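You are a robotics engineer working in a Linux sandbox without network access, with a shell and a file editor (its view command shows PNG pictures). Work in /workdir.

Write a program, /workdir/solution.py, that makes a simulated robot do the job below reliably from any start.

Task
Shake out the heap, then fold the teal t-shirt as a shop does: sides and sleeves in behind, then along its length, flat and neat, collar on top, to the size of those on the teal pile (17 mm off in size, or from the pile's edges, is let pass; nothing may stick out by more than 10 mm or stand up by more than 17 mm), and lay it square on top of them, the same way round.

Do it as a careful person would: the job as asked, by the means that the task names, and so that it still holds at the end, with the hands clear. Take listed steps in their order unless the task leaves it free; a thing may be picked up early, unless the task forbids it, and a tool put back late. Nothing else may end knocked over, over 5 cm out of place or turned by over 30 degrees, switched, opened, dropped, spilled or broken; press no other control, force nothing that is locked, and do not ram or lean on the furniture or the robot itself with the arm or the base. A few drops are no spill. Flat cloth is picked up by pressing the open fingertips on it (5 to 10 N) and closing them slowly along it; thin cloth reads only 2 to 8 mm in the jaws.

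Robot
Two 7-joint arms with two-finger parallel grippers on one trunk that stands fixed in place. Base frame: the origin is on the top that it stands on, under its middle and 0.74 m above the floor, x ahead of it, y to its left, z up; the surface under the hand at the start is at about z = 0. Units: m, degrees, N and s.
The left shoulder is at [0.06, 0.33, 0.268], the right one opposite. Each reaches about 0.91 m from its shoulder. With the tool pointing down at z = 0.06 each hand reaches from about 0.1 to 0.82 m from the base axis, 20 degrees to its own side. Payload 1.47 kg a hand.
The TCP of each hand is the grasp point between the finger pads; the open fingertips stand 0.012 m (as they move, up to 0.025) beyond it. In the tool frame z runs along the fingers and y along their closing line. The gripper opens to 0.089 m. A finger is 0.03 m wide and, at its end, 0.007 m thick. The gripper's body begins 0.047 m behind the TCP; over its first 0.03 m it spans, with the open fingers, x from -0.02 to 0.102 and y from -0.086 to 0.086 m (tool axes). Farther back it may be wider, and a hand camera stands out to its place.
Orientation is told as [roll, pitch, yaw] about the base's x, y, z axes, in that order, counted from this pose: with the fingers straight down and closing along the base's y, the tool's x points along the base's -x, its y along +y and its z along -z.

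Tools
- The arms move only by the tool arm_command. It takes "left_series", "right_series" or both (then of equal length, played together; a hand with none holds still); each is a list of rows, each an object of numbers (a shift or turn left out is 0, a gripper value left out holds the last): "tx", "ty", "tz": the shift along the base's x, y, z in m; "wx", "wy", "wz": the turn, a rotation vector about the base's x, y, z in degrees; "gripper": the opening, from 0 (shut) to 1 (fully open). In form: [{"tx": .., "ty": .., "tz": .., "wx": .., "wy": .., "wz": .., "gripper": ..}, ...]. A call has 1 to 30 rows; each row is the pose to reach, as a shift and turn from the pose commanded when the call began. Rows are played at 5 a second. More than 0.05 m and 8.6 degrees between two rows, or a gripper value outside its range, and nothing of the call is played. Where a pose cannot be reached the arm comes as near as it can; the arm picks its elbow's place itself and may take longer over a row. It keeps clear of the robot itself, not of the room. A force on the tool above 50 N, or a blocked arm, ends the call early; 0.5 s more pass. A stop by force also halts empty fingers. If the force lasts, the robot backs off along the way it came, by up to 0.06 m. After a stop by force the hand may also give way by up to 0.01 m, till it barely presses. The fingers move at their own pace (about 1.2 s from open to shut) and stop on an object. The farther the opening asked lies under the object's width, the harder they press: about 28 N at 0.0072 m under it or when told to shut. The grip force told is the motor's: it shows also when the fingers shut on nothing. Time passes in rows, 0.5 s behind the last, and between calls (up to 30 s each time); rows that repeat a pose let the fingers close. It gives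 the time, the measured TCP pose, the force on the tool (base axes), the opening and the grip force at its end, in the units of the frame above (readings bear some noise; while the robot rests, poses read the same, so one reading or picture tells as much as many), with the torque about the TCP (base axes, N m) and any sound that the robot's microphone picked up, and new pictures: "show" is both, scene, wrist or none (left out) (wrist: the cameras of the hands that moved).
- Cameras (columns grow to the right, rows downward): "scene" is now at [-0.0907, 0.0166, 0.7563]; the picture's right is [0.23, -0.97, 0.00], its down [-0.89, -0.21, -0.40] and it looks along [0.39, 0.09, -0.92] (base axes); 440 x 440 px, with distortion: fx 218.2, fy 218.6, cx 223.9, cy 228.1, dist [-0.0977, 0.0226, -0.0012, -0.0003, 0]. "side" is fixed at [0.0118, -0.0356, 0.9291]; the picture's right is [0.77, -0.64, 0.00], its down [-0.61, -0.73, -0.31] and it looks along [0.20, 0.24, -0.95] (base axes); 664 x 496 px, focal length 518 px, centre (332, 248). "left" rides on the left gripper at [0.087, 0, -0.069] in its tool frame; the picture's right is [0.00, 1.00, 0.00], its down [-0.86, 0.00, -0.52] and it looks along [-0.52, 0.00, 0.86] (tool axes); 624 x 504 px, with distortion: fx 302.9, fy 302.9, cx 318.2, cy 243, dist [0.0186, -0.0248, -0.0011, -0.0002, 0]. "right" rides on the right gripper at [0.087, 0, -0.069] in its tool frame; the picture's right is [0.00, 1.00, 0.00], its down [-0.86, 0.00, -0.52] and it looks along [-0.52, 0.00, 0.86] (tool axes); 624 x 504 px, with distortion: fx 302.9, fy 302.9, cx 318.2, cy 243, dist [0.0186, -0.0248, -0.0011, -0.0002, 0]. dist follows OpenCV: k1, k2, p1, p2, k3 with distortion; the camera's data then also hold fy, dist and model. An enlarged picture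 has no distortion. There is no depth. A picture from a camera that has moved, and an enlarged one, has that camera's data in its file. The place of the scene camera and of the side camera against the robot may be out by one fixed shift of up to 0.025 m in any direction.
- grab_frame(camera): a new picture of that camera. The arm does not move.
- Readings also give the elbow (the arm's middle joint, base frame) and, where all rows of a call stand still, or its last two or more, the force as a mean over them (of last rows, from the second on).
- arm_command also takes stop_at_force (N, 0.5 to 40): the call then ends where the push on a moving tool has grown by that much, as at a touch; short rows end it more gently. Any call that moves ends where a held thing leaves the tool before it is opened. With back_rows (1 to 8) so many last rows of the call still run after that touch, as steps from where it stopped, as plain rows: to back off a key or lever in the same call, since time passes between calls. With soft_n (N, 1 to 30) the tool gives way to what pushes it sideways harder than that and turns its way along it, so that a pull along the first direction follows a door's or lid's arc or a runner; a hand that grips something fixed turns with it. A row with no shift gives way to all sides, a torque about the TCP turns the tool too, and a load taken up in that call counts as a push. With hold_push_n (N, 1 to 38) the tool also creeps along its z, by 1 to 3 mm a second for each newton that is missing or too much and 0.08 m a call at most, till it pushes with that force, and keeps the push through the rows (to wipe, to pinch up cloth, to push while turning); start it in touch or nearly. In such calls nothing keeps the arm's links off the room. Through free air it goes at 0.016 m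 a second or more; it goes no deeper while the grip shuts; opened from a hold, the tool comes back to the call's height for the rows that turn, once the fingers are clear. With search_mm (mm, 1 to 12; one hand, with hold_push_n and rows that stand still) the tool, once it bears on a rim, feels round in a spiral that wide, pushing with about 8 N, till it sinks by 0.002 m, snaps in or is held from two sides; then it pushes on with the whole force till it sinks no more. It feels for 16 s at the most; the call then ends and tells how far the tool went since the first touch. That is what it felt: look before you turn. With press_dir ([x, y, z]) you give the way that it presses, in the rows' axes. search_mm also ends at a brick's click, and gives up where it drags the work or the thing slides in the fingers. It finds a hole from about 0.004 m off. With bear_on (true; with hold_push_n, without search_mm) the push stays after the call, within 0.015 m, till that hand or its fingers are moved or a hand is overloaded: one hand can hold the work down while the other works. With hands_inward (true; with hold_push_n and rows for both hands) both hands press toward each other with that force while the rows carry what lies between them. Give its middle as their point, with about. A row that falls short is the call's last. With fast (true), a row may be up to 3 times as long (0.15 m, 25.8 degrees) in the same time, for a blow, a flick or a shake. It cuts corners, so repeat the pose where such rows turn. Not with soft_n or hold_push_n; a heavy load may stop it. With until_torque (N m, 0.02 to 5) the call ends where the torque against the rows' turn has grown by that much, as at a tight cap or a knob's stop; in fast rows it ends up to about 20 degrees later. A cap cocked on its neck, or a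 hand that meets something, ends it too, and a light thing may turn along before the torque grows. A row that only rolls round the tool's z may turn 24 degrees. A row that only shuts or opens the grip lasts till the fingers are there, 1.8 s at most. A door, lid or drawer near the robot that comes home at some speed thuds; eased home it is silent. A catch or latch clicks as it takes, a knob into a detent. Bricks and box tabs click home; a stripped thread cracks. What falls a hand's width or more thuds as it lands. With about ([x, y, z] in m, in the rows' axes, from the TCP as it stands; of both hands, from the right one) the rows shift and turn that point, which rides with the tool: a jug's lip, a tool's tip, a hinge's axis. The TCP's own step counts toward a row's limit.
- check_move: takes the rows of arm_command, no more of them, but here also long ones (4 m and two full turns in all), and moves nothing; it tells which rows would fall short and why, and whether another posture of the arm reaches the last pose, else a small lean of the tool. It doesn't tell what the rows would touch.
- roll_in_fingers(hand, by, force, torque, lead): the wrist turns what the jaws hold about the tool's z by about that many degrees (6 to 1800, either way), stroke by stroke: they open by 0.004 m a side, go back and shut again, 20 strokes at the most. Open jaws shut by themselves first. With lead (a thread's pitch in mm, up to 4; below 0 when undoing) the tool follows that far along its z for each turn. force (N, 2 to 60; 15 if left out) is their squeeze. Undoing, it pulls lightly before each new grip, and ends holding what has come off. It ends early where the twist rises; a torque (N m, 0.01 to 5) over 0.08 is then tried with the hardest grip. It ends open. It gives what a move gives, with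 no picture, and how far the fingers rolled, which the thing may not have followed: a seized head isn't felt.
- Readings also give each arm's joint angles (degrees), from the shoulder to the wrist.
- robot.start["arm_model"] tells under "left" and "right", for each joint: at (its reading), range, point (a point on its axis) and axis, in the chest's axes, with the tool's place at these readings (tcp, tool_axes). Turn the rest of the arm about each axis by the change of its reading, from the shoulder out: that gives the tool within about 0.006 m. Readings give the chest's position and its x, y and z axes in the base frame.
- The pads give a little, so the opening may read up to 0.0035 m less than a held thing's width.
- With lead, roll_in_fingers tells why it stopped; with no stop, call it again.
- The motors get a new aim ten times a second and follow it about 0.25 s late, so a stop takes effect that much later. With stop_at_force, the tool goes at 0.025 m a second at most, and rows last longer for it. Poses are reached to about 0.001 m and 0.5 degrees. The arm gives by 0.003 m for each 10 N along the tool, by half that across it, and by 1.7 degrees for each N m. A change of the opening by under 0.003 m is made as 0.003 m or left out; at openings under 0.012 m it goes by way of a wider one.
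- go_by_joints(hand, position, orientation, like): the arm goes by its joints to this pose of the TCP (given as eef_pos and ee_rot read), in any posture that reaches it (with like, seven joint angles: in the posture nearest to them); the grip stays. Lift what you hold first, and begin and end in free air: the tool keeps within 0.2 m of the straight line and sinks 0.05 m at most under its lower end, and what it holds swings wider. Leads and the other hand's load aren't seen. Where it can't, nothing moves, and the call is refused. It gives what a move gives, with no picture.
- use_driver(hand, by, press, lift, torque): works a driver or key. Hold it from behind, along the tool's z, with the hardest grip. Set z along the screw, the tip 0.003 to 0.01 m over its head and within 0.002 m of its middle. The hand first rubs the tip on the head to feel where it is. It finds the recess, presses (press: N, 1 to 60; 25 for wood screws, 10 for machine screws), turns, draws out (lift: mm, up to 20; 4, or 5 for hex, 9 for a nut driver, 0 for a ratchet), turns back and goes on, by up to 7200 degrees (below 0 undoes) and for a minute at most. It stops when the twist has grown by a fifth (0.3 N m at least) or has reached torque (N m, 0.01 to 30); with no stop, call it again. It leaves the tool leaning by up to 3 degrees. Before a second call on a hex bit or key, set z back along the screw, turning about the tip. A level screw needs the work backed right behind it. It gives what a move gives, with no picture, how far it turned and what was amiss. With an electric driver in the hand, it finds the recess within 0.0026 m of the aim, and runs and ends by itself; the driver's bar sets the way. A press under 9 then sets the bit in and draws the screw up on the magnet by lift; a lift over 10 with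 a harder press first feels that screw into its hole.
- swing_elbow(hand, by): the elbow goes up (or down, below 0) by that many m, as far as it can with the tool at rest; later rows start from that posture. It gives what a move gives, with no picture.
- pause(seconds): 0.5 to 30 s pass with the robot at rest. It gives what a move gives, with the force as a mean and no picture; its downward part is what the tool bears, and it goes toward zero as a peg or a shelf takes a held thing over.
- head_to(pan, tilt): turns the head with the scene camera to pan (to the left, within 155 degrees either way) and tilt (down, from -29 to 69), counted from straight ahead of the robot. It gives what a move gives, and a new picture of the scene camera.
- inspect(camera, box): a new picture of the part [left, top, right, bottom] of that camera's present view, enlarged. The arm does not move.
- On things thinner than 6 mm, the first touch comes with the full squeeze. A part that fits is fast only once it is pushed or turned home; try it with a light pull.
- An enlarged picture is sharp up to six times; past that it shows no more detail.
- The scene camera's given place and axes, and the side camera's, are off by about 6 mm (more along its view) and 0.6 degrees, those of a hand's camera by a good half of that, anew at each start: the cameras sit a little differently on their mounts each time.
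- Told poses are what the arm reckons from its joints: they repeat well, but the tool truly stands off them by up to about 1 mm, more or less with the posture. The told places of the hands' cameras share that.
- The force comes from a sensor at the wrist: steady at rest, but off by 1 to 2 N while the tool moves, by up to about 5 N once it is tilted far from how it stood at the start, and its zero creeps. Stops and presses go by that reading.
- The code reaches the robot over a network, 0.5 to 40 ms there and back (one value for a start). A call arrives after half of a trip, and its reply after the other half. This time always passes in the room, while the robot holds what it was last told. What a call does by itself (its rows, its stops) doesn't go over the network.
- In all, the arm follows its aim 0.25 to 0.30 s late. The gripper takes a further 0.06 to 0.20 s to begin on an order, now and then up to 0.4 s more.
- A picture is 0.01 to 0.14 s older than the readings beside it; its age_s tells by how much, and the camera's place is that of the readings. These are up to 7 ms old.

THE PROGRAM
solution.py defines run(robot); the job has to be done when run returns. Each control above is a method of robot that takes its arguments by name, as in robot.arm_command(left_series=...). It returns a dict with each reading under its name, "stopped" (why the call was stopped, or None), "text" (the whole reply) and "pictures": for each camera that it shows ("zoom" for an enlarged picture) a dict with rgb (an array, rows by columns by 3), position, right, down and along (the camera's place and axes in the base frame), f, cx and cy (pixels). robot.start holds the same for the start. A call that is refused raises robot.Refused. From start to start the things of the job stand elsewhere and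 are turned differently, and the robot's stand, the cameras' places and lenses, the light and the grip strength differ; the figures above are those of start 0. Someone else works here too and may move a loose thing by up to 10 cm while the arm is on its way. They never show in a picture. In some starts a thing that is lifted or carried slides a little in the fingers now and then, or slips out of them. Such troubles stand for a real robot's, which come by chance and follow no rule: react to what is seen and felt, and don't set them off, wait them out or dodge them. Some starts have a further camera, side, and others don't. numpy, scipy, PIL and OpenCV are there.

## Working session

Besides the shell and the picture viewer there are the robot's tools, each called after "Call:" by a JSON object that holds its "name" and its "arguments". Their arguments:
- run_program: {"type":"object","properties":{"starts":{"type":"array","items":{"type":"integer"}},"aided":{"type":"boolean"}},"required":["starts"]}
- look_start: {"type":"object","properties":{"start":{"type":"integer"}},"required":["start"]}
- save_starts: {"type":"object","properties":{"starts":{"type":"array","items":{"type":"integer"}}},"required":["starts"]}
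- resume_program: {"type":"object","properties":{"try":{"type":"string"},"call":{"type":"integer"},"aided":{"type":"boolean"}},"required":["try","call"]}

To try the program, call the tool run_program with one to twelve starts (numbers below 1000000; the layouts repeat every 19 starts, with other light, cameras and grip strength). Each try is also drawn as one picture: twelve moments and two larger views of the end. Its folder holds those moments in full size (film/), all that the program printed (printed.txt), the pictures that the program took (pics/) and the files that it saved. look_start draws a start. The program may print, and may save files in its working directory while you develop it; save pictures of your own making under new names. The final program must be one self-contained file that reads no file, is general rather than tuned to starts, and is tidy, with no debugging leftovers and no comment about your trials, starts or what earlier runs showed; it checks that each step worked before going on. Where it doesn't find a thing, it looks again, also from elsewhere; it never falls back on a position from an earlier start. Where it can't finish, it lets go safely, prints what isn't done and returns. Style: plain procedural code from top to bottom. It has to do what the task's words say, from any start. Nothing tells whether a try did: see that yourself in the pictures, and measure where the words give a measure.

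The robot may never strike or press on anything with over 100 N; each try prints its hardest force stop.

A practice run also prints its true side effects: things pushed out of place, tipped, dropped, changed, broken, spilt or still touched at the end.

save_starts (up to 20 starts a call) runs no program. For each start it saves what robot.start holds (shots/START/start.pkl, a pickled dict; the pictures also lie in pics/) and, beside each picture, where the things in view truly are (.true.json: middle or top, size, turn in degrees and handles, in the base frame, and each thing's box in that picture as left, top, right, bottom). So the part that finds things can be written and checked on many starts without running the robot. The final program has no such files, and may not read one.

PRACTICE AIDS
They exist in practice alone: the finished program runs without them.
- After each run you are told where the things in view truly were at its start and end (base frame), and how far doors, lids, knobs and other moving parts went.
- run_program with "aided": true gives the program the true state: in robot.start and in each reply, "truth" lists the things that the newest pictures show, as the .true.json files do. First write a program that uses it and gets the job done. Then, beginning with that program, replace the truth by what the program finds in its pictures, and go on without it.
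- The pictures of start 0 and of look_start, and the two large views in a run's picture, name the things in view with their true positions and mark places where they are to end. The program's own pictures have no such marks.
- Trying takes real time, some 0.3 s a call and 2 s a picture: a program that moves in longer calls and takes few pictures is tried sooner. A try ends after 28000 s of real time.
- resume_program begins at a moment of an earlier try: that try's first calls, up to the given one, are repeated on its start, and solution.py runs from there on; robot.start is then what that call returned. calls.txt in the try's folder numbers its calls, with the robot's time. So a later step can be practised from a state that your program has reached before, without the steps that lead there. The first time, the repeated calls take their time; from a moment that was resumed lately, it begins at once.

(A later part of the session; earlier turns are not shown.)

```bash
cd /workdir && ls runs | tail -8 && cat dev/sheet.py && cat runs/031_start19/log.txt | cut -c1-260 | head -120
```

```text
030_start16
030_start18
030_start3
031_start19
031_start20
031_start21
031_start24
031_start35
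import sys,glob,cv2,numpy as np,re
run,starts,pat,H=sys.argv[1],sys.argv[2].split(','),sys.argv[3],int(sys.argv[4])
per=int(sys.argv[5]) if len(sys.argv)>5 else 1
rows=[]
for s in starts:
    fs=[f for f in sorted(glob.glob(f'/workdir/runs/{run}_start{s}/m*.png')) if re.search(pat,f.split('/')[-1][4:-4])]
    ims=[]
    for f in fs:
        im=cv2.imread(f); im=cv2.resize(im,(im.shape[1]*H//im.shape[0],H),interpolation=cv2.INTER_AREA)
        im=np.clip(im*min(2.0,125/np.median(im.max(2))),0,255).astype('u1')
        cv2.putText(im,s+' '+f.split('/')[-1][4:-4],(2,12),0,.45,(0,0,255),1); ims.append(im)
    rows.append(np.hstack(ims) if ims else np.zeros((H,10,3),'u1'))
W=max(r.shape[1] for r in rows); rows=[np.pad(r,((0,0),(0,W-r.shape[1]),(0,0))) for r in rows]
while len(rows)%per: rows.append(rows[0]*0)
cv2.imwrite('/tmp/a.png',np.vstack([np.hstack(rows[i:i+per]) for i in range(0,len(rows),per)]))
   edge 0 0.71 0.28 0.017
   edge 89 0.47 0.01 0.003
   edge 179 0.12 0.0 0.038
   edge -90 0.46 0.31 0.024
shirt [array([0.14, 0.06]), array([0.17, 0.6 ])] [np.False_, np.False_]
    truth {'centre': [0.169, 0.057, 0.032], 'corners': [[0.052, 0.009, 0.008], [0.125, -0.041, 0.002], [0.269, 0.128, 0.004], [0.22, 0.158, 0.004]], 'top_z': 0.111, 'lies_open': 0.2, 'neck': [0.147, -0.027, 0.005]}
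    truth pile [0.129, 0.545, 0.031] -105.0
clutter 49 [0.24 0.74] [0.3  0.81]
pile {'centre': [0.129, 0.55], 'up': [0.969, -0.249], 'length': 0.223, 'width': 0.186, 'top': 0.04, 'disc': [0.104, 0.556]} -14.4
    truth {'centre': [0.169, 0.057, 0.032], 'corners': [[0.052, 0.009, 0.008], [0.125, -0.041, 0.002], [0.269, 0.128, 0.004], [0.22, 0.158, 0.004]], 'top_z': 0.111, 'lies_open': 0.2, 'neck': [0.147, -0.027, 0.005]}
    truth pile [0.129, 0.545, 0.031] -105.0
    truth {'centre': [0.169, 0.057, 0.032], 'corners': [[0.052, 0.009, 0.008], [0.125, -0.041, 0.002], [0.269, 0.128, 0.004], [0.22, 0.158, 0.004]], 'top_z': 0.111, 'lies_open': 0.2, 'neck': [0.147, -0.027, 0.005]}
    truth pile [0.129, 0.545, 0.031] -105.0
relief pile median 0.033 p95 0.039 p99.5 0.076
pile {'centre': [0.128, 0.547], 'up': [0.968, -0.249], 'length': 0.227, 'width': 0.192, 'top': 0.033, 'disc': [0.102, 0.554]} -14.4
work place [0.39 0.  ] -180 -0.096
== spread 17.0
    truth {'centre': [0.169, 0.057, 0.032], 'corners': [[0.052, 0.009, 0.008], [0.125, -0.041, 0.002], [0.269, 0.128, 0.004], [0.22, 0.158, 0.004]], 'top_z': 0.111, 'lies_open': 0.2, 'neck': [0.147, -0.027, 0.005]}
both ends: room -0.029 {'left': [0.07, 0.0, 0.0, 30.16, -34.58, -20.1], 'right': [0.25, 0.12, 0.0, 34.27, -16.53, -11.26]}
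draw left [0.494 0.272] 0.025 1
      elbow left 28.1 [0.108 0.114 0.12 ] [0.15  0.148 0.147]
      elbow left 29.5 [0.003 0.009 0.016] [0.15  0.148 0.147]
   press {'l': (4.5, 0.002)}
pinched t 36.7 | l [0.244, 0.112, 0.03] F3.6 gap 0.0039 q[25, -7, 22, 163, 28, 27, 55]
    truth {'centre': [0.387, 0.202, 0.028], 'corners': [[0.256, 0.188, 0.011], [0.308, 0.07, 0.009], [0.517, 0.29, 0.068], [0.493, 0.309, 0.038]], 'top_z': 0.09, 'lies_open': 0.26, 'neck': [0.393, 0.128, 0.007]}
   press {'r': (2.5, 0.002)}
   press {'r': (3.7, 0.0004)}
   press {'r': (6.2, -0.0006)}
pinched t 50.7 | r [0.319, 0.087, 0.027] F6.0 gap 0.0031 q[41, 23, 17, 123, -12, 33, 21]
stretch 0.228 5.4
lettering 0.79
laid t 65.8 | l [0.282, 0.223, 0.034] F4.1 gap 0.0028 q[10, -10, 16, 164, 5, 37, 99] | r [0.279, -0.226, 0.034] F0.8 gap 0.0031 q[24, -10, 0, 164, 0, 37, -64]
== lay_by_hem 67.7
    truth {'centre': [0.343, 0.016, 0.006], 'corners': [[0.251, 0.221, 0.003], [0.25, -0.241, 0.002], [0.535, -0.115, 0.002], [0.507, 0.188, 0.002]], 'top_z': 0.025, 'lies_open': 0.67, 'neck': [0.371, -0.009, 0.006]}
hem 0.301 [[0.509, 0.186], [0.537, -0.114]] area 0.0929
hem room 0.025 {'left': [0.496, 0.165, 0.002, -84.668, 0.0, 0.0], 'right': [0.521, -0.095, 0.002, 95.332, 0.0, 0.0]}
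   press {'l': (2.3, 0.002), 'r': (2.2, 0.002)}
   press {'l': (5.7, 0.0002), 'r': (5.6, 0.0002)}
pinched t 84.9 | l [0.498, 0.164, 0.027] F4.0 gap 0.0039 q[40, 20, -19, 128, 12, 31, -73] | r [0.522, -0.095, 0.027] F5.3 gap 0.0031 q[16, 27, 11, 117, -8, 36, -62]
laid t 94.2 | l [0.59, 0.138, 0.03] F0.5 gap 0.0031 q[36, 34, -17, 105, 15, 42, -80] | r [0.59, -0.139, 0.031] F0.9 gap 0.0031 q[11, 33, 9, 105, -8, 41, -65]
== fold_sides 96.7
    truth {'centre': [0.387, -0.012, 0.005], 'corners': [[0.237, 0.148, 0.007], [0.245, -0.188, 0.013], [0.612, -0.156, 0.002], [0.6, 0.157, 0.002]], 'top_z': 0.032, 'lies_open': 0.91, 'neck': [0.193, -0.034, 0.002]}
open -179 [ 0.608 -0.004] width 0.319 lengths [0.411 0.397] 0.423 sleeves [0.19  0.197] area 0.1338
side 0.092 [0.063 0.065 0.067 0.068 0.079 0.094 0.089] 0.098
turn over: room 0.025 {'right': ([0.28, -0.194, 0.001, 1.0, -9.998, -0.175], [0.277, -0.003, 0.012, 1.0, 0.0, 0.0]), 'left': ([0.591, -0.154, 0.001, 1.0, 19.997, 0.349], [0.589, -0.024, 0.008, 1.0, 19.997, 0.349])}
   press {'r': (5.8, 0.001), 'l': (2.4, 0.001)}
   press {'r': (5.6, 0.0003), 'l': (6.2, -0.0015)}
pinched t 108.2 | r [0.272, -0.193, 0.029] F6.6 gap 0.0031 q[13, -9, 18, 165, 15, 33, 17] | l [0.598, -0.154, 0.03] F5.1 gap 0.0028 q[55, 56, -15, 72, -3, 39, 52]
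over t 111.1 | r [0.277, -0.028, 0.037] F0.8 gap 0.0031 q[18, 5, 34, 149, -6, 26, 58] | l [0.596, -0.049, 0.037] F0.5 gap 0.0028 q[52, 42, -16, 97, -5, 26, 46]
    truth {'centre': [0.391, 0.009, 0.006], 'corners': [[0.183, -0.092, 0.008], [0.624, -0.079, 0.006], [0.605, 0.148, 0.002], [0.251, 0.151, 0.009]], 'top_z': 0.032, 'lies_open': 0.7, 'neck': [0.196, -0.04, 0.002]}
side 0.092 [-0.009  0.     0.005  0.004  0.001 -0.004 -0.009] 0.006
side 0.092 [0.058 0.058 0.058 0.057 0.093 0.087 0.063] 0.103
turn over: room 0.025 {'left': ([0.306, 0.178, 0.001, 1.0, 0.0, 0.0], [0.31, -0.018, 0.012, 1.0, 0.0, 0.0]), 'right': ([0.592, 0.14, 0.001, 1.0, 19.997, 0.349], [0.594, 0.021, 0.008, 1.0, 19.997, 0.349])}
   press {'l': (9.4, 0.001), 'r': (2.1, 0.001)}
   press {'l': (7.2, 0.0023), 'r': (6.5, -0.0017)}
pinched t 124.5 | l [0.309, 0.176, 0.029] F7.0 gap 0.0025 q[29, -7, 2, 165, 0, 21, 32] | r [0.599, 0.14, 0.03] F5.5 gap 0.002 q[37, 53, 9, 75, -33, 40, 64]
over t 127.3 | l [0.309, 0.007, 0.037] F0.4 gap 0.0025 q[37, 10, 14, 142, -5, 28, 56] | r [0.6, 0.046, 0.036] F1.0 gap 0.002 q[29, 41, 8, 95, -34, 30, 62]
    truth {'centre': [0.394, -0.008, 0.008], 'corners': [[0.223, 0.09, 0.005], [0.185, -0.09, 0.006], [0.625, -0.078, 0.006], [0.61, 0.091, 0.003]], 'top_z': 0.034, 'lies_open': 0.54, 'neck': [0.198, -0.037, 0.002]}
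side 0.092 [0.005 0.008 0.007 0.004 0.003 0.002 0.009] 0.009
== fold_length 133.1
strip widths [0.182 0.195 0.192 0.186 0.182] length 0.429
turn over: room 0.017 {'right': ([0.618, -0.068, 0.001, -88.5, -5.998, -0.157], [0.245, -0.078, 0.016, -88.5, 0.0, 0.0]), 'left': ([0.612, 0.078, 0.001, 91.5, -5.998, -0.157], [0.243, 0.068, 0.016, 91.5, 0.0, 0.0])}
   press {'r': (2.4, 0.001), 'l': (2.4, 0.001)}
   press {'r': (5.6, -0.0015), 'l': (5.5, -0.0015)}
pinched t 142.2 | r [0.616, -0.067, 0.028] F8.5 gap 0.0036 q[18, 46, 8, 82, -4, 56, 115] | l [0.611, 0.076, 0.028] F8.1 gap 0.0036 q[33, 44, -12, 85, 13, 56, 107]
over t 146.8 | r [0.27, -0.077, 0.041] F1.4 gap 0.0031 q[28, -3, 22, 157, 3, 25, 135] | l [0.268, 0.068, 0.042] F2.3 gap 0.0036 q[52, -2, -1, 156, 0, 25, 143]
      elbow left 152.4 [0.095 0.116 0.137] [0.211 0.212 0.219]
      elbow right 152.4 [0.019 0.029 0.039] [0.023 0.018 0.013]
      elbow left 154.8 [0.    0.011 0.023] [0.211 0.212 0.215]
      elbow right 154.8 [0.019 0.029 0.039] [0.023 0.018 0.013]
      elbow left 155.8 [0.    0.011 0.023] [0.211 0.212 0.215]
      elbow right 155.8 [0.002 0.007 0.016] [0.043 0.039 0.036]
    truth {'centre': [0.327, -0.009, 0.013], 'corners': [[0.232, 0.091, 0.003], [0.198, -0.091, 0.005], [0.423, -0.108, 0.008], [0.419, 0.089, 0.02]], 'top_z': 0.038, 'lies_open': 0.29, 'neck': [0.209, -0.037, 0.002]}
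    truth {'centre': [0.327, -0.009, 0.013], 'corners': [[0.232, 0.091, 0.003], [0.198, -0.091, 0.005], [0.423, -0.108, 0.008], [0.419, 0.089, 0.02]], 'top_z': 0.038, 'lies_open': 0.29, 'neck': [0.209, -0.037, 0.002]}
relief packet median 0.024 p95 0.032 p99.5 0.034
    truth {'centre': [0.328, -0.009, 0.011], 'corners': [[0.197, -0.09, 0.004], [0.424, -0.109, 0.009], [0.422, 0.09, 0.016], [0.234, 0.094, 0.003]], 'top_z': 0.033, 'lies_open': 0.29, 'neck': [0.209, -0.036, 0.002]}
    truth {'centre': [0.328, -0.009, 0.011], 'corners': [[0.197, -0.09, 0.004], [0.424, -0.109, 0.009], [0.422, 0.09, 0.016], [0.234, 0.094, 0.003]], 'top_z': 0.033, 'lies_open': 0.29, 'neck': [0.209, -0.036, 0.002]}
relief packet median 0.021 p95 0.027 p99.5 0.029
== fetch_pile 186.4
    truth {'centre': [0.328, -0.009, 0.011], 'corners': [[0.197, -0.09, 0.004], [0.424, -0.109, 0.009], [0.422, 0.09, 0.016], [0.234, 0.094, 0.003]], 'top_z': 0.033, 'lies_open': 0.29, 'neck': [0.209, -0.036, 0.002]}
packet 0.227 0.202 fill 0.872 174.5
    truth {'centre': [0.328, -0.009, 0.011], 'corners': [[0.197, -0.09, 0.004], [0.424, -0.109, 0.009], [0.422, 0.09, 0.016], [0.234, 0.094, 0.003]], 'top_z': 0.033, 'lies_open': 0.29, 'neck': [0.209, -0.036, 0.002]}
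    truth pile [0.129, 0.545, 0.031] -105.0
clutter 35 [0.25 0.76] [0.3  0.81]
pile {'centre': [0.129, 0.547], 'up': [0.968, -0.25], 'length': 0.227, 'width': 0.182, 'top': 0.033, 'disc': [0.104, 0.554]} -14.5
push left 0.019 [0.369 0.387] 0 [0.051, 0.649, -0.009, 120.532, 5.08, -8.613] 194.5
    truth {'centre': [0.328, -0.009, 0.011], 'corners': [[0.197, -0.09, 0.004], [0.424, -0.109, 0.009], [0.422, 0.09, 0.016], [0.234, 0.094, 0.003]], 'top_z': 0.033, 'lies_open': 0.29, 'neck': [0.209, -0.036, 0.002]}
    truth pile [0.363, 0.382, 0.031] -106.0
pile {'centre': [0.362, 0.386], 'up': [0.965, -0.264], 'length': 0.225, 'width': 0.182, 'top': 0.033, 'disc': [0.337, 0.392]} -15.3
== carry 219.6
carry 0.019 {'left': ([0.426, 0.061, 0.001, 84.5, -0.479, -4.977], [0.262, 0.491, 0.047, 74.693, -1.32, -4.823]), 'right': ([0.412, -0.082, 0.001, 84.5, 2.396, 24.885], [0.223, 0.346, 0.047, 74.693, 6.6, 24.113])}
   press {'l': (9.8, 0.001), 'r': (8.6, 0.001)}
   press {'l': (8.1, 0.0028), 'r': (7.5, 0.0022)}
pinched t 228.3 | l [0.428, 0.054, 0.033] F8.7 gap 0.0039 q[-3, 21, 37, 133, -17, 28, 131] | r [0.414, -0.078, 0.036] F10.5 gap 0.0084 q[44, 11, -11, 142, 67, 23, -113]
down t 237.3 | l [0.287, 0.48, 0.075] F8.8 gap 0.0036 q[-38, -19, 3, 164, 7, 38, 33] | r [0.252, 0.343, 0.081] F7.5 gap 0.0084 q[78, 40, -4, 95, 6, 19, -4]
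== neaten 242.7
      elbow right 246.1 [0.027 0.045 0.062] [ 0.039  0.014 -0.006]
      elbow right 247.6 [0.001 0.004 0.009] [0.063 0.053 0.045]
    truth {'centre': [0.333, 0.387, 0.055], 'corners': [[0.204, 0.335, 0.042], [0.43, 0.257, 0.039], [0.473, 0.444, 0.051], [0.286, 0.505, 0.061]], 'top_z': 0.083, 'lies_open': 0.31, 'neck': [0.44, 0.312, 0.043]}
    truth pile [0.363, 0.382, 0.031] -106.0
    truth {'centre': [0.333, 0.387, 0.055], 'corners': [[0.204, 0.335, 0.042], [0.43, 0.257, 0.039], [0.473, 0.444, 0.051], [0.286, 0.505, 0.061]], 'top_z': 0.083, 'lies_open': 0.31, 'neck': [0.44, 0.312, 0.043]}
    truth pile [0.363, 0.382, 0.031] -106.0
relief piled median 0.028 p95 0.039 p99.5 0.043
   >> 266.8 stopped in row 17 (left hand): the force on the tool passed its limit at 54 N (the readings are from after the stop); the commanded pose is now the measured one [([-0.0091, 0.341, 0.5568], [0.3133, 0.3845, 0.078]), ([-0.0109, -0.349, 0.556], [0.424
!! Halt an arm was stopped
end t 271.4 | l [0.376, 0.513, 0.222] F0.0 gap 0.0888 q[-14, -24, -14, 142, -7, 56, 6] | r [0.425, -0.349, 0.226] F0.3 gap 0.0888 q[8, -24, -10, 141, -5, 57, 4]
```

```bash
cd /workdir && python3 dev/sheet.py 031 19,35,24,20 'open|strip|rpacket|rpiled|rpatted' 220 1; cat dev/fake.py
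```

```text
"""Stand-in robot with a flat painted world: catches Python errors and shows the planned room for each step."""
import pickle, json, glob, numpy as np, os, sys, cv2, time
from scipy.spatial.transform import Rotation as Rot
sys.path.insert(0,'/workdir/dev'); import geo
DOWN=np.diag([-1.,1,-1]); CELL=0.002; O=np.array([-0.5,-0.7]); N=900
W=np.stack(np.meshgrid(O[0]+CELL*np.arange(N),O[1]+CELL*np.arange(N)),-1)
def poly(P): return cv2.fillPoly(np.zeros((N,N),'u1'),[np.round((np.array(P)-O)/CELL).astype('i4')],1)>0
NOISE=cv2.GaussianBlur(np.random.RandomState(0).randn(N,N).astype('f4'),(0,0),0.8)*0.1+1
PILE=cv2.imread('/workdir/runs/017_start12/m02_rpile.png')[:,:321,::-1]
class Fake:
    class Refused(Exception): pass
    def __init__(s,k,g):
        s.g=g; s.start=pickle.load(open(f'/workdir/shots/{k}/start.pkl','rb')); s.r=dict(s.start); s.t=0; s.lines=[]; s.calls=0
        for f in glob.glob(f'/workdir/shots/{k}/pics/*.true.json'):
            d=json.load(open(f)); d=d if isinstance(d,list) else d['things']
            for t in d:
                if t['name']=='teal t-shirt': s.tee=t
                if t['name'].startswith('folded') and t['centre'][2]>.02: s.pile=t
        if not hasattr(s,'pile'): s.pile=dict(centre=[0.12,0.52],yaw=-100)
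        a,b=np.array(s.tee['own_corners'])[2:,:2]; s.line(a,b,0.02); s.ontop=None
    def line(s,a,b,x=0):
        u=(b-a)/np.linalg.norm(b-a); d=np.array([-u[1],u[0]]); a=a-x*u; b=b+x*u; m=(a+b)/2
        s.mask=poly([a+.02*d,m+.08*d,b+.02*d,b-.02*d,m-.08*d,a-.02*d])
    def shirt(s,m,e,flap):
        d=np.array([-e[1],e[0]])
        H=[(0,.16),(.26,.162),(.25,.215 if flap else .195),(.33,.25 if flap else .205)]+([] if flap else [(.387,.13),(.432,.05),(.415,0.01)])
        s.mask=poly([m+a*e+b*d for a,b in H]+[m+a*e-b*d for a,b in H[::-1]])
        s.lines=[(m+.228*e+k*.05*d,m+.287*e+k*.16*d) for k in(1,-1)] if flap else []
    def fold(s,p,q):
        u=(q-p)/np.linalg.norm(q-p); c=(p+q)/2; t=(W-c)@u
        M=((W-2*t[...,None]*u-O)/CELL).astype('f4')
        s.mask=(t>0)&(s.mask|(cv2.remap(s.mask.astype('u1'),M[...,0],M[...,1],cv2.INTER_NEAREST)>0))
    def rep(s):
        s.calls+=1; s.r=dict(s.r,time=round(s.t,1),text='',stopped=None)
        for h in('left','right'):
            V=s.g['stance_of'](h,*s.pose(h)); s.r[h+'_elbow']=s.g['limbs'](h,V)[0][11]
        return s.r
    def pose(s,h): return np.array(s.r[h+'_eef_pos']),Rot.from_euler('xyz',s.r[h+'_ee_rot'],degrees=True).as_matrix()@DOWN
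    def arm_command(s,fast=False,**kw):
        s.r=dict(s.r); g=s.g; path={}
        for h in('left','right'):
            rows=kw.get(h+'_series'); p,R0=s.pose(h)
            if not rows: path[h]=g['stance_of'](h,p,R0)[None]; continue
            assert len(rows)<=30
            a=np.array([[r.get(k,0) for k in('tx','ty','tz','wx','wy','wz')] for r in rows]); b=np.vstack([np.zeros(6),a]); m=3 if fast else 1
            assert np.linalg.norm(np.diff(b[:,:3],axis=0),axis=1).max()<=0.05*m,('step',np.linalg.norm(np.diff(b[:,:3],axis=0),axis=1).max())
            R=Rot.from_rotvec(b[:,3:],degrees=True); assert np.degrees((R[1:]*R[:-1].inv()).magnitude()).max()<=8.6*m,'turn'
            path[h]=np.array([g['stance_of'](h,p+a[i,:3],R[i+1].as_matrix()@R0) for i in range(len(a))])
            q=np.array(s.r[h+'_joint angles'])
            for i in range(len(a)):
                for _ in range(3): q=q+g['joint_step'](h,q,p+a[i,:3],R[i+1].as_matrix()@R0)
            s.r[h+'_joint angles']=list(q)
            s.r[h+'_eef_pos']=list(p+a[-1,:3])
            s.r[h+'_ee_rot']=list((R[-1]*Rot.from_euler('xyz',s.r[h+'_ee_rot'],degrees=True)).as_euler('xyz',degrees=True))
            for r in rows:
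                if 'gripper' in r: s.r[h+'_finger_gap']=max(r['gripper']*.089,.0035 if s.ontop is None else .005)
            n=len(rows)
        room=[g['slack'](h,path[h]).min() for h in path]+[g['apart'](*(g['limbs'](h,path[h])[0] for h in path)).min()]
        if min(room)<0.003: g['log']('      ROOM',np.round(room,3),s.t,[f.name for f in __import__('traceback').extract_stack()[-7:-2]])
        v=np.subtract(s.r['left_eef_pos'],s.r['right_eef_pos']); T=max(np.linalg.norm(v)-.45,0)*100*(s.r['left_finger_gap']<.01)*(s.r['right_finger_gap']<.01)
        for h,k in(('left',-1),('right',1)):
            s.r[h+'_wrist_force']=k*T*v/np.linalg.norm(v)+[0,0,max(0,(.032 if s.ontop and s.r[h+'_finger_gap']>.08 else .005)-path[h][-1,2])*1800]
        if s.r['left_finger_gap']<.01 or s.r['right_finger_gap']<.01: s.held={h:path[h][-1] for h in path if s.r[h+'_finger_gap']<.01}
        s.t+=n*.2+.5
        return s.rep()
    def go_by_joints(s,hand,position,orientation,like=None):
        s.r=dict(s.r); s.r[hand+'_eef_pos']=position; s.r[hand+'_ee_rot']=orientation; s.r[hand+'_joint angles']=like; s.t+=3; return s.rep()
    def swing_elbow(s,hand,by):
        s.r=dict(s.r); q=np.array(s.r[hand+'_joint angles']); q[2]*=0.25
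        for _ in range(30): q[[0,1,3,4,5,6]]+=s.g['joint_step'](hand,q,*s.pose(hand),[0,1,3,4,5,6])
        s.r[hand+'_joint angles']=list(q); s.t+=1.2; return s.rep()
    def grab_frame(s,camera):
        g=s.g; p,R=s.pose(camera); A=g['CAMERA_AXES']@R.T; eye=p+R@g['CAMERA']
        v,u=np.indices((504,624)); ray=((u-318)/303)[...,None]*A[0]+((v-243)/303)[...,None]*A[1]+A[2]
        def at(z): return eye[:2]+ray[...,:2]*((z-eye[2])/np.minimum(ray[...,2],-1e-3))[...,None]
        def look(im,z): M=((at(z)-O)/CELL).astype('f4'); return cv2.remap(im.astype('f4'),M[...,0],M[...,1],cv2.INTER_LINEAR)
        tex=np.where(s.mask[...,None],[50,95,110],[160,125,85]).astype('u1')
        for a,b in s.lines: cv2.line(tex,*[tuple(map(int,np.round((x-O)/CELL))) for x in(a,b)],(35,70,80),1)
        rgb=look(tex*NOISE[...,None],0.003)
        up=g['unit'](s.pile['yaw']+90); Q=at(.036)-s.pile['centre'][:2]; a,b=Q@up,Q@g['left_of'](up)
        pile=cv2.remap(PILE,(166-b*1050).astype('f4'),(158-a*1020).astype('f4'),cv2.INTER_LINEAR)
        rgb=np.where(((abs(a)<.11)&(abs(b)<.09))[...,None],pile,rgb)
        return dict(pictures={camera:dict(rgb=rgb.clip(0,255).astype('u1'),position=eye,right=A[0],down=A[1],along=A[2],f=303.,cx=318.,cy=243.)})
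    def head_to(s,**k): return dict(s.rep(),pictures=s.start['pictures'])
def main(k,sign):
    os.makedirs('/tmp/fk%d'%k,exist_ok=True); os.chdir('/tmp/fk%d'%k); os.system('rm -f *')
    g={}; exec(compile(open('/workdir/solution.py').read(),'/workdir/solution.py','exec'),g); F=Fake(k,g); old=dict(g)
    g['vary']=lambda k:g['P'].update(v=1)
    faces=[sign<0,sign>0,sign>0]
    g['front_shows']=lambda *a:faces.pop(0)
    g['table_edges']=lambda *a:[(g['unit'](a),o,w) for a,o,w in(((0,.72,'back'),(180,.08,False),(-90,.46,'end')) if F.tee['centre'][0]<.3 else((45,1.05,'end'),(135,.41,'back'),(-135,.35,'end'),(-45,.4,False)))]
    def lay(robot):
        old['spread'](robot); e=g['S']['e']; c=sum(V[:2] for V in F.held.values())/2; F.shirt(c-.28*e,e,True); F.lines=[]
    def see(robot,name='',**k):
        if name=='turned': F.line(*[V[:2] for V in F.held.values()],0.01)
        return old['see_shirt'](robot,name,**k)
    def drag(robot,sides,goal,turn):
        F.pile=dict(centre=goal,yaw=g['angle'](g['S']['pile']['up'])+turn*.8-90); old['push_pile'](robot,sides,goal,turn)
    def hem(robot):
        old['lay_by_hem'](robot); e=g['S']['e']; F.shirt(sum(V[:2] for V in F.held.values())/2-.02*e,e,False)
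    def turn(robot,folds,**k):
        ok=old['turn_over'](robot,folds,**k)
        if ok and F.lines: F.shirt(F.m,F.e,False)
        elif ok: F.fold(*folds[0][:2])
        return ok
    def look(robot,points,height,hands=g['HANDS']):
        if len(hands)==1:
            (V,)=F.held.values(); c=g['middle'](points); F.line(V[:2],V[:2]+(c-V[:2])*1.08)
        return old['look_from_above'](robot,points,height,hands)
    def carry(robot):
        F.ontop=True; old['carry'](robot); F.mask[:]=False
    g.update(lay_by_hem=hem,spread=lay,see_shirt=see,push_pile=drag,turn_over=turn,look_from_above=look,carry=carry)
    t=time.process_time(); g['run'](F); print(open('log.txt').read(),'calls',F.calls,'cpu',time.process_time()-t)
if __name__=='__main__': main(int(sys.argv[1]),int(sys.argv[2]))
```

View /tmp/a.png

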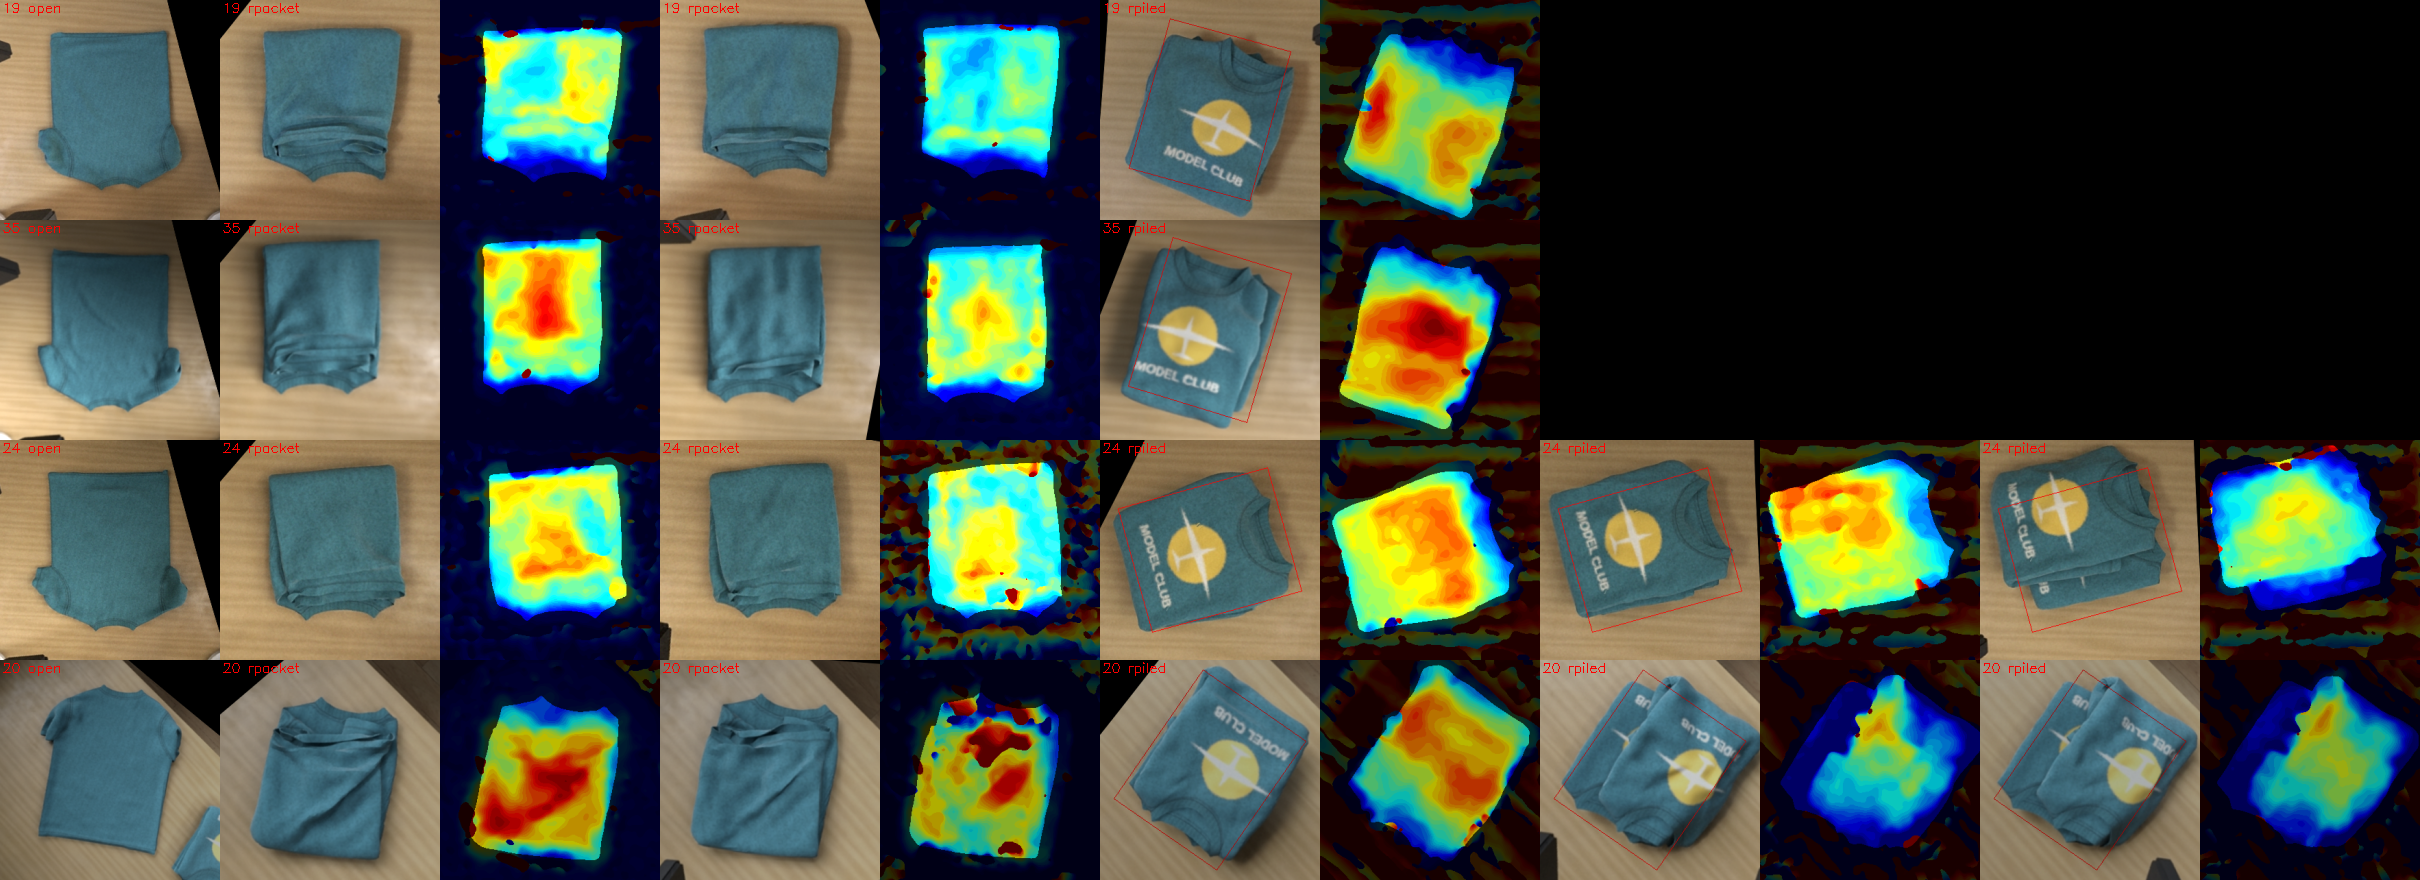

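```bash
cd /workdir && for s in 19 35 24 20; do echo "--- $s"; grep -E "^(open|side|strip|packet|relief|down|turn over)" runs/031_start$s/log.txt | cut -c1-230; done; python3 dev/sheet.py 031 19,35,24,20 'first|open|side|strip' 330 1
```

```text
--- 19
relief pile median 0.033 p95 0.039 p99.5 0.076
open -179 [ 0.608 -0.004] width 0.319 lengths [0.411 0.397] 0.423 sleeves [0.19  0.197] area 0.1338
side 0.092 [0.063 0.065 0.067 0.068 0.079 0.094 0.089] 0.098
turn over: room 0.025 {'right': ([0.28, -0.194, 0.001, 1.0, -9.998, -0.175], [0.277, -0.003, 0.012, 1.0, 0.0, 0.0]), 'left': ([0.591, -0.154, 0.001, 1.0, 19.997, 0.349], [0.589, -0.024, 0.008, 1.0, 19.997, 0.349])}
side 0.092 [-0.009  0.     0.005  0.004  0.001 -0.004 -0.009] 0.006
side 0.092 [0.058 0.058 0.058 0.057 0.093 0.087 0.063] 0.103
turn over: room 0.025 {'left': ([0.306, 0.178, 0.001, 1.0, 0.0, 0.0], [0.31, -0.018, 0.012, 1.0, 0.0, 0.0]), 'right': ([0.592, 0.14, 0.001, 1.0, 19.997, 0.349], [0.594, 0.021, 0.008, 1.0, 19.997, 0.349])}
side 0.092 [0.005 0.008 0.007 0.004 0.003 0.002 0.009] 0.009
strip widths [0.182 0.195 0.192 0.186 0.182] length 0.429
turn over: room 0.017 {'right': ([0.618, -0.068, 0.001, -88.5, -5.998, -0.157], [0.245, -0.078, 0.016, -88.5, 0.0, 0.0]), 'left': ([0.612, 0.078, 0.001, 91.5, -5.998, -0.157], [0.243, 0.068, 0.016, 91.5, 0.0, 0.0])}
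relief packet median 0.024 p95 0.032 p99.5 0.034
relief packet median 0.021 p95 0.027 p99.5 0.029
packet 0.227 0.202 fill 0.872 174.5
down t 237.3 | l [0.287, 0.48, 0.075] F8.8 gap 0.0036 q[-38, -19, 3, 164, 7, 38, 33] | r [0.252, 0.343, 0.081] F7.5 gap 0.0084 q[78, 40, -4, 95, 6, 19, -4]
relief piled median 0.028 p95 0.039 p99.5 0.043
--- 35
relief pile median 0.034 p95 0.051 p99.5 0.070
open -180 [0.605 0.006] width 0.316 lengths [0.405 0.402] 0.426 sleeves [0.194 0.194] area 0.1335
side 0.092 [0.068 0.066 0.066 0.064 0.088 0.102 0.083] 0.102
turn over: room 0.025 {'left': ([0.285, -0.183, 0.001, 0.0, 0.0, 0.0], [0.285, 0.017, 0.012, 0.0, 0.0, 0.0]), 'right': ([0.583, -0.148, 0.001, 0.0, 0.0, 0.0], [0.583, -0.01, 0.008, 0.0, 0.0, 0.0])}
side 0.092 [-0.007 -0.001  0.003  0.007  0.009  0.011  0.009] 0.011
side 0.084 [0.07  0.072 0.072 0.07  0.108 0.091 0.071] 0.108
turn over: room 0.025 {'right': ([0.314, 0.188, 0.001, 0.0, 0.0, 0.0], [0.314, -0.015, 0.012, 0.0, 0.0, 0.0]), 'left': ([0.595, 0.154, 0.001, 0.0, 0.0, 0.0], [0.595, 0.012, 0.008, 0.0, 0.0, 0.0])}
side 0.084 [-0.022 -0.02  -0.02  -0.026 -0.028 -0.026 -0.026] -0.02
strip widths [0.16  0.17  0.17  0.171 0.172] length 0.431
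turn over: room 0.01 {'right': ([0.615, -0.074, 0.001, -88.5, -5.998, -0.157], [0.241, -0.084, 0.016, -88.5, 0.0, 0.0]), 'left': ([0.607, 0.051, 0.001, 91.5, -5.998, -0.157], [0.243, 0.042, 0.016, 91.5, 0.0, 0.0])}
relief packet median 0.030 p95 0.042 p99.5 0.045
relief packet median 0.025 p95 0.034 p99.5 0.036
packet 0.226 0.174 fill 0.929 -179.5
down t 303.2 | l [0.323, 0.474, 0.078] F8.3 gap 0.0071 q[-13, -9, -21, 152, 8, 47, 32] | r [0.284, 0.342, 0.078] F4.3 gap 0.0059 q[76, 43, -6, 88, 8, 27, -7]
relief piled median 0.034 p95 0.047 p99.5 0.049
--- 24
relief pile median 0.036 p95 0.043 p99.5 0.084
open -178 [ 0.605 -0.004] width 0.322 lengths [0.409 0.4  ] 0.428 sleeves [0.205 0.216] area 0.1379
side 0.092 [0.071 0.068 0.068 0.068 0.073 0.112 0.098] 0.113
turn over: room 0.024 {'left': ([0.287, -0.21, 0.001, 1.5, 0.0, 0.0], [0.281, 0.007, 0.012, 1.5, 0.0, 0.0]), 'right': ([0.589, -0.162, 0.001, 1.5, 0.0, 0.0], [0.585, -0.018, 0.008, 1.5, 0.0, 0.0])}
side 0.092 [-0.01  -0.007 -0.005 -0.005 -0.005 -0.006 -0.007] -0.004
side 0.098 [0.057 0.057 0.057 0.058 0.104 0.095 0.064] 0.117
turn over: room 0.024 {'right': ([0.307, 0.195, 0.001, 1.5, 0.0, 0.0], [0.313, -0.029, 0.012, 1.5, 0.0, 0.0]), 'left': ([0.586, 0.145, 0.001, 1.5, 0.0, 0.0], [0.589, 0.027, 0.008, 1.5, 0.0, 0.0])}
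side 0.098 [-0.01  -0.008 -0.009 -0.014 -0.016 -0.014 -0.013] -0.007
strip widths [0.174 0.178 0.177 0.18  0.185] length 0.436
turn over: room 0.011 {'right': ([0.614, -0.068, 0.001, -86.0, -5.985, -0.419], [0.229, -0.095, 0.016, -86.0, 0.698, -9.976]), 'left': ([0.605, 0.069, 0.001, 94.0, -5.985, -0.419], [0.22, 0.042, 0.016, 94.0, 0.698, -9.976])}
relief packet median 0.029 p95 0.036 p99.5 0.039
relief packet median 0.025 p95 0.034 p99.5 0.054
packet 0.226 0.195 fill 0.89 -176.0
down t 274.9 | l [0.405, 0.378, 0.08] F8.5 gap 0.0061 q[-2, 6, -7, 134, 3, 58, 3] | r [0.276, 0.345, 0.079] F5.6 gap 0.0068 q[68, 54, 11, 61, -21, 60, 68]
relief piled median 0.031 p95 0.039 p99.5 0.039
relief piled median 0.028 p95 0.038 p99.5 0.041
relief piled median 0.023 p95 0.031 p99.5 0.033
--- 20
relief pile median 0.038 p95 0.042 p99.5 0.043
open -10 [0.294 0.314] width 0.321 lengths [0.407 0.412] 0.431 sleeves [0.201 0.178] area 0.135
side 0.092 [0.069 0.068 0.068 0.068 0.096 0.097 0.071] 0.109
turn over: room -0.002 {'left': ([0.638, 0.442, 0.001, -10.0, 9.848, -1.736], [0.605, 0.251, 0.012, -10.0, 9.848, -1.736]), 'right': ([0.335, 0.464, 0.001, 40.0, 30.642, 25.712], [0.311, 0.326, 0.008, 40.0, 0.0, 0.0])}
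turn over: room 0.025 {'left': ([0.638, 0.442, 0.001, -10.0, 0.0, -0.0], [0.634, 0.246, 0.012, -10.0, 0.0, 0.0])}
side 0.092 [0.041 0.037 0.023 0.006 0.006 0.012 0.014] 0.047
turn over: room 0.025 {'left': ([0.341, 0.438, 0.001, -10.0, -9.848, 1.736], [0.325, 0.348, 0.012, -10.0, -9.848, 1.736])}
side 0.092 [0.015 0.017 0.018 0.009 0.008 0.013 0.015] 0.019
side 0.08 [0.072 0.074 0.077 0.079 0.091 0.097 0.076] 0.099
turn over: room 0.025 {'left': ([0.578, 0.089, 0.001, -10.0, 0.0, 0.0], [0.611, 0.278, 0.012, -10.0, 0.0, 0.0]), 'right': ([0.281, 0.168, 0.001, -10.0, 0.0, 0.0], [0.307, 0.314, 0.008, -10.0, 0.0, 0.0])}
side 0.08 [ 0.     0.001 -0.002 -0.006 -0.01  -0.012 -0.016] 0.003
strip widths [0.184 0.187 0.177 0.179 0.183] length 0.43
turn over: room 0.025 {'left': ([0.318, 0.396, 0.001, 83.0, 2.299, -30.508], [0.661, 0.353, 0.016, 83.0, -3.656, -29.776]), 'right': ([0.278, 0.25, 0.001, 83.0, 7.174, 9.194], [0.663, 0.203, 0.016, 83.0, 6.093, 49.627])}
relief packet median 0.034 p95 0.047 p99.5 0.048
relief packet median 0.030 p95 0.056 p99.5 0.069
packet 0.234 0.196 fill 0.899 -9.5
down t 278.0 | l [0.419, 0.031, 0.079] F5.4 gap 0.0063 q[8, 20, 16, 123, 43, 54, 48] | r [0.334, -0.091, 0.078] F8.0 gap 0.0057 q[61, -7, -21, 154, -1, 27, -13]
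relief piled median 0.033 p95 0.041 p99.5 0.041
relief piled median 0.016 p95 0.030 p99.5 0.035
relief piled median 0.019 p95 0.030 p99.5 0.036
```

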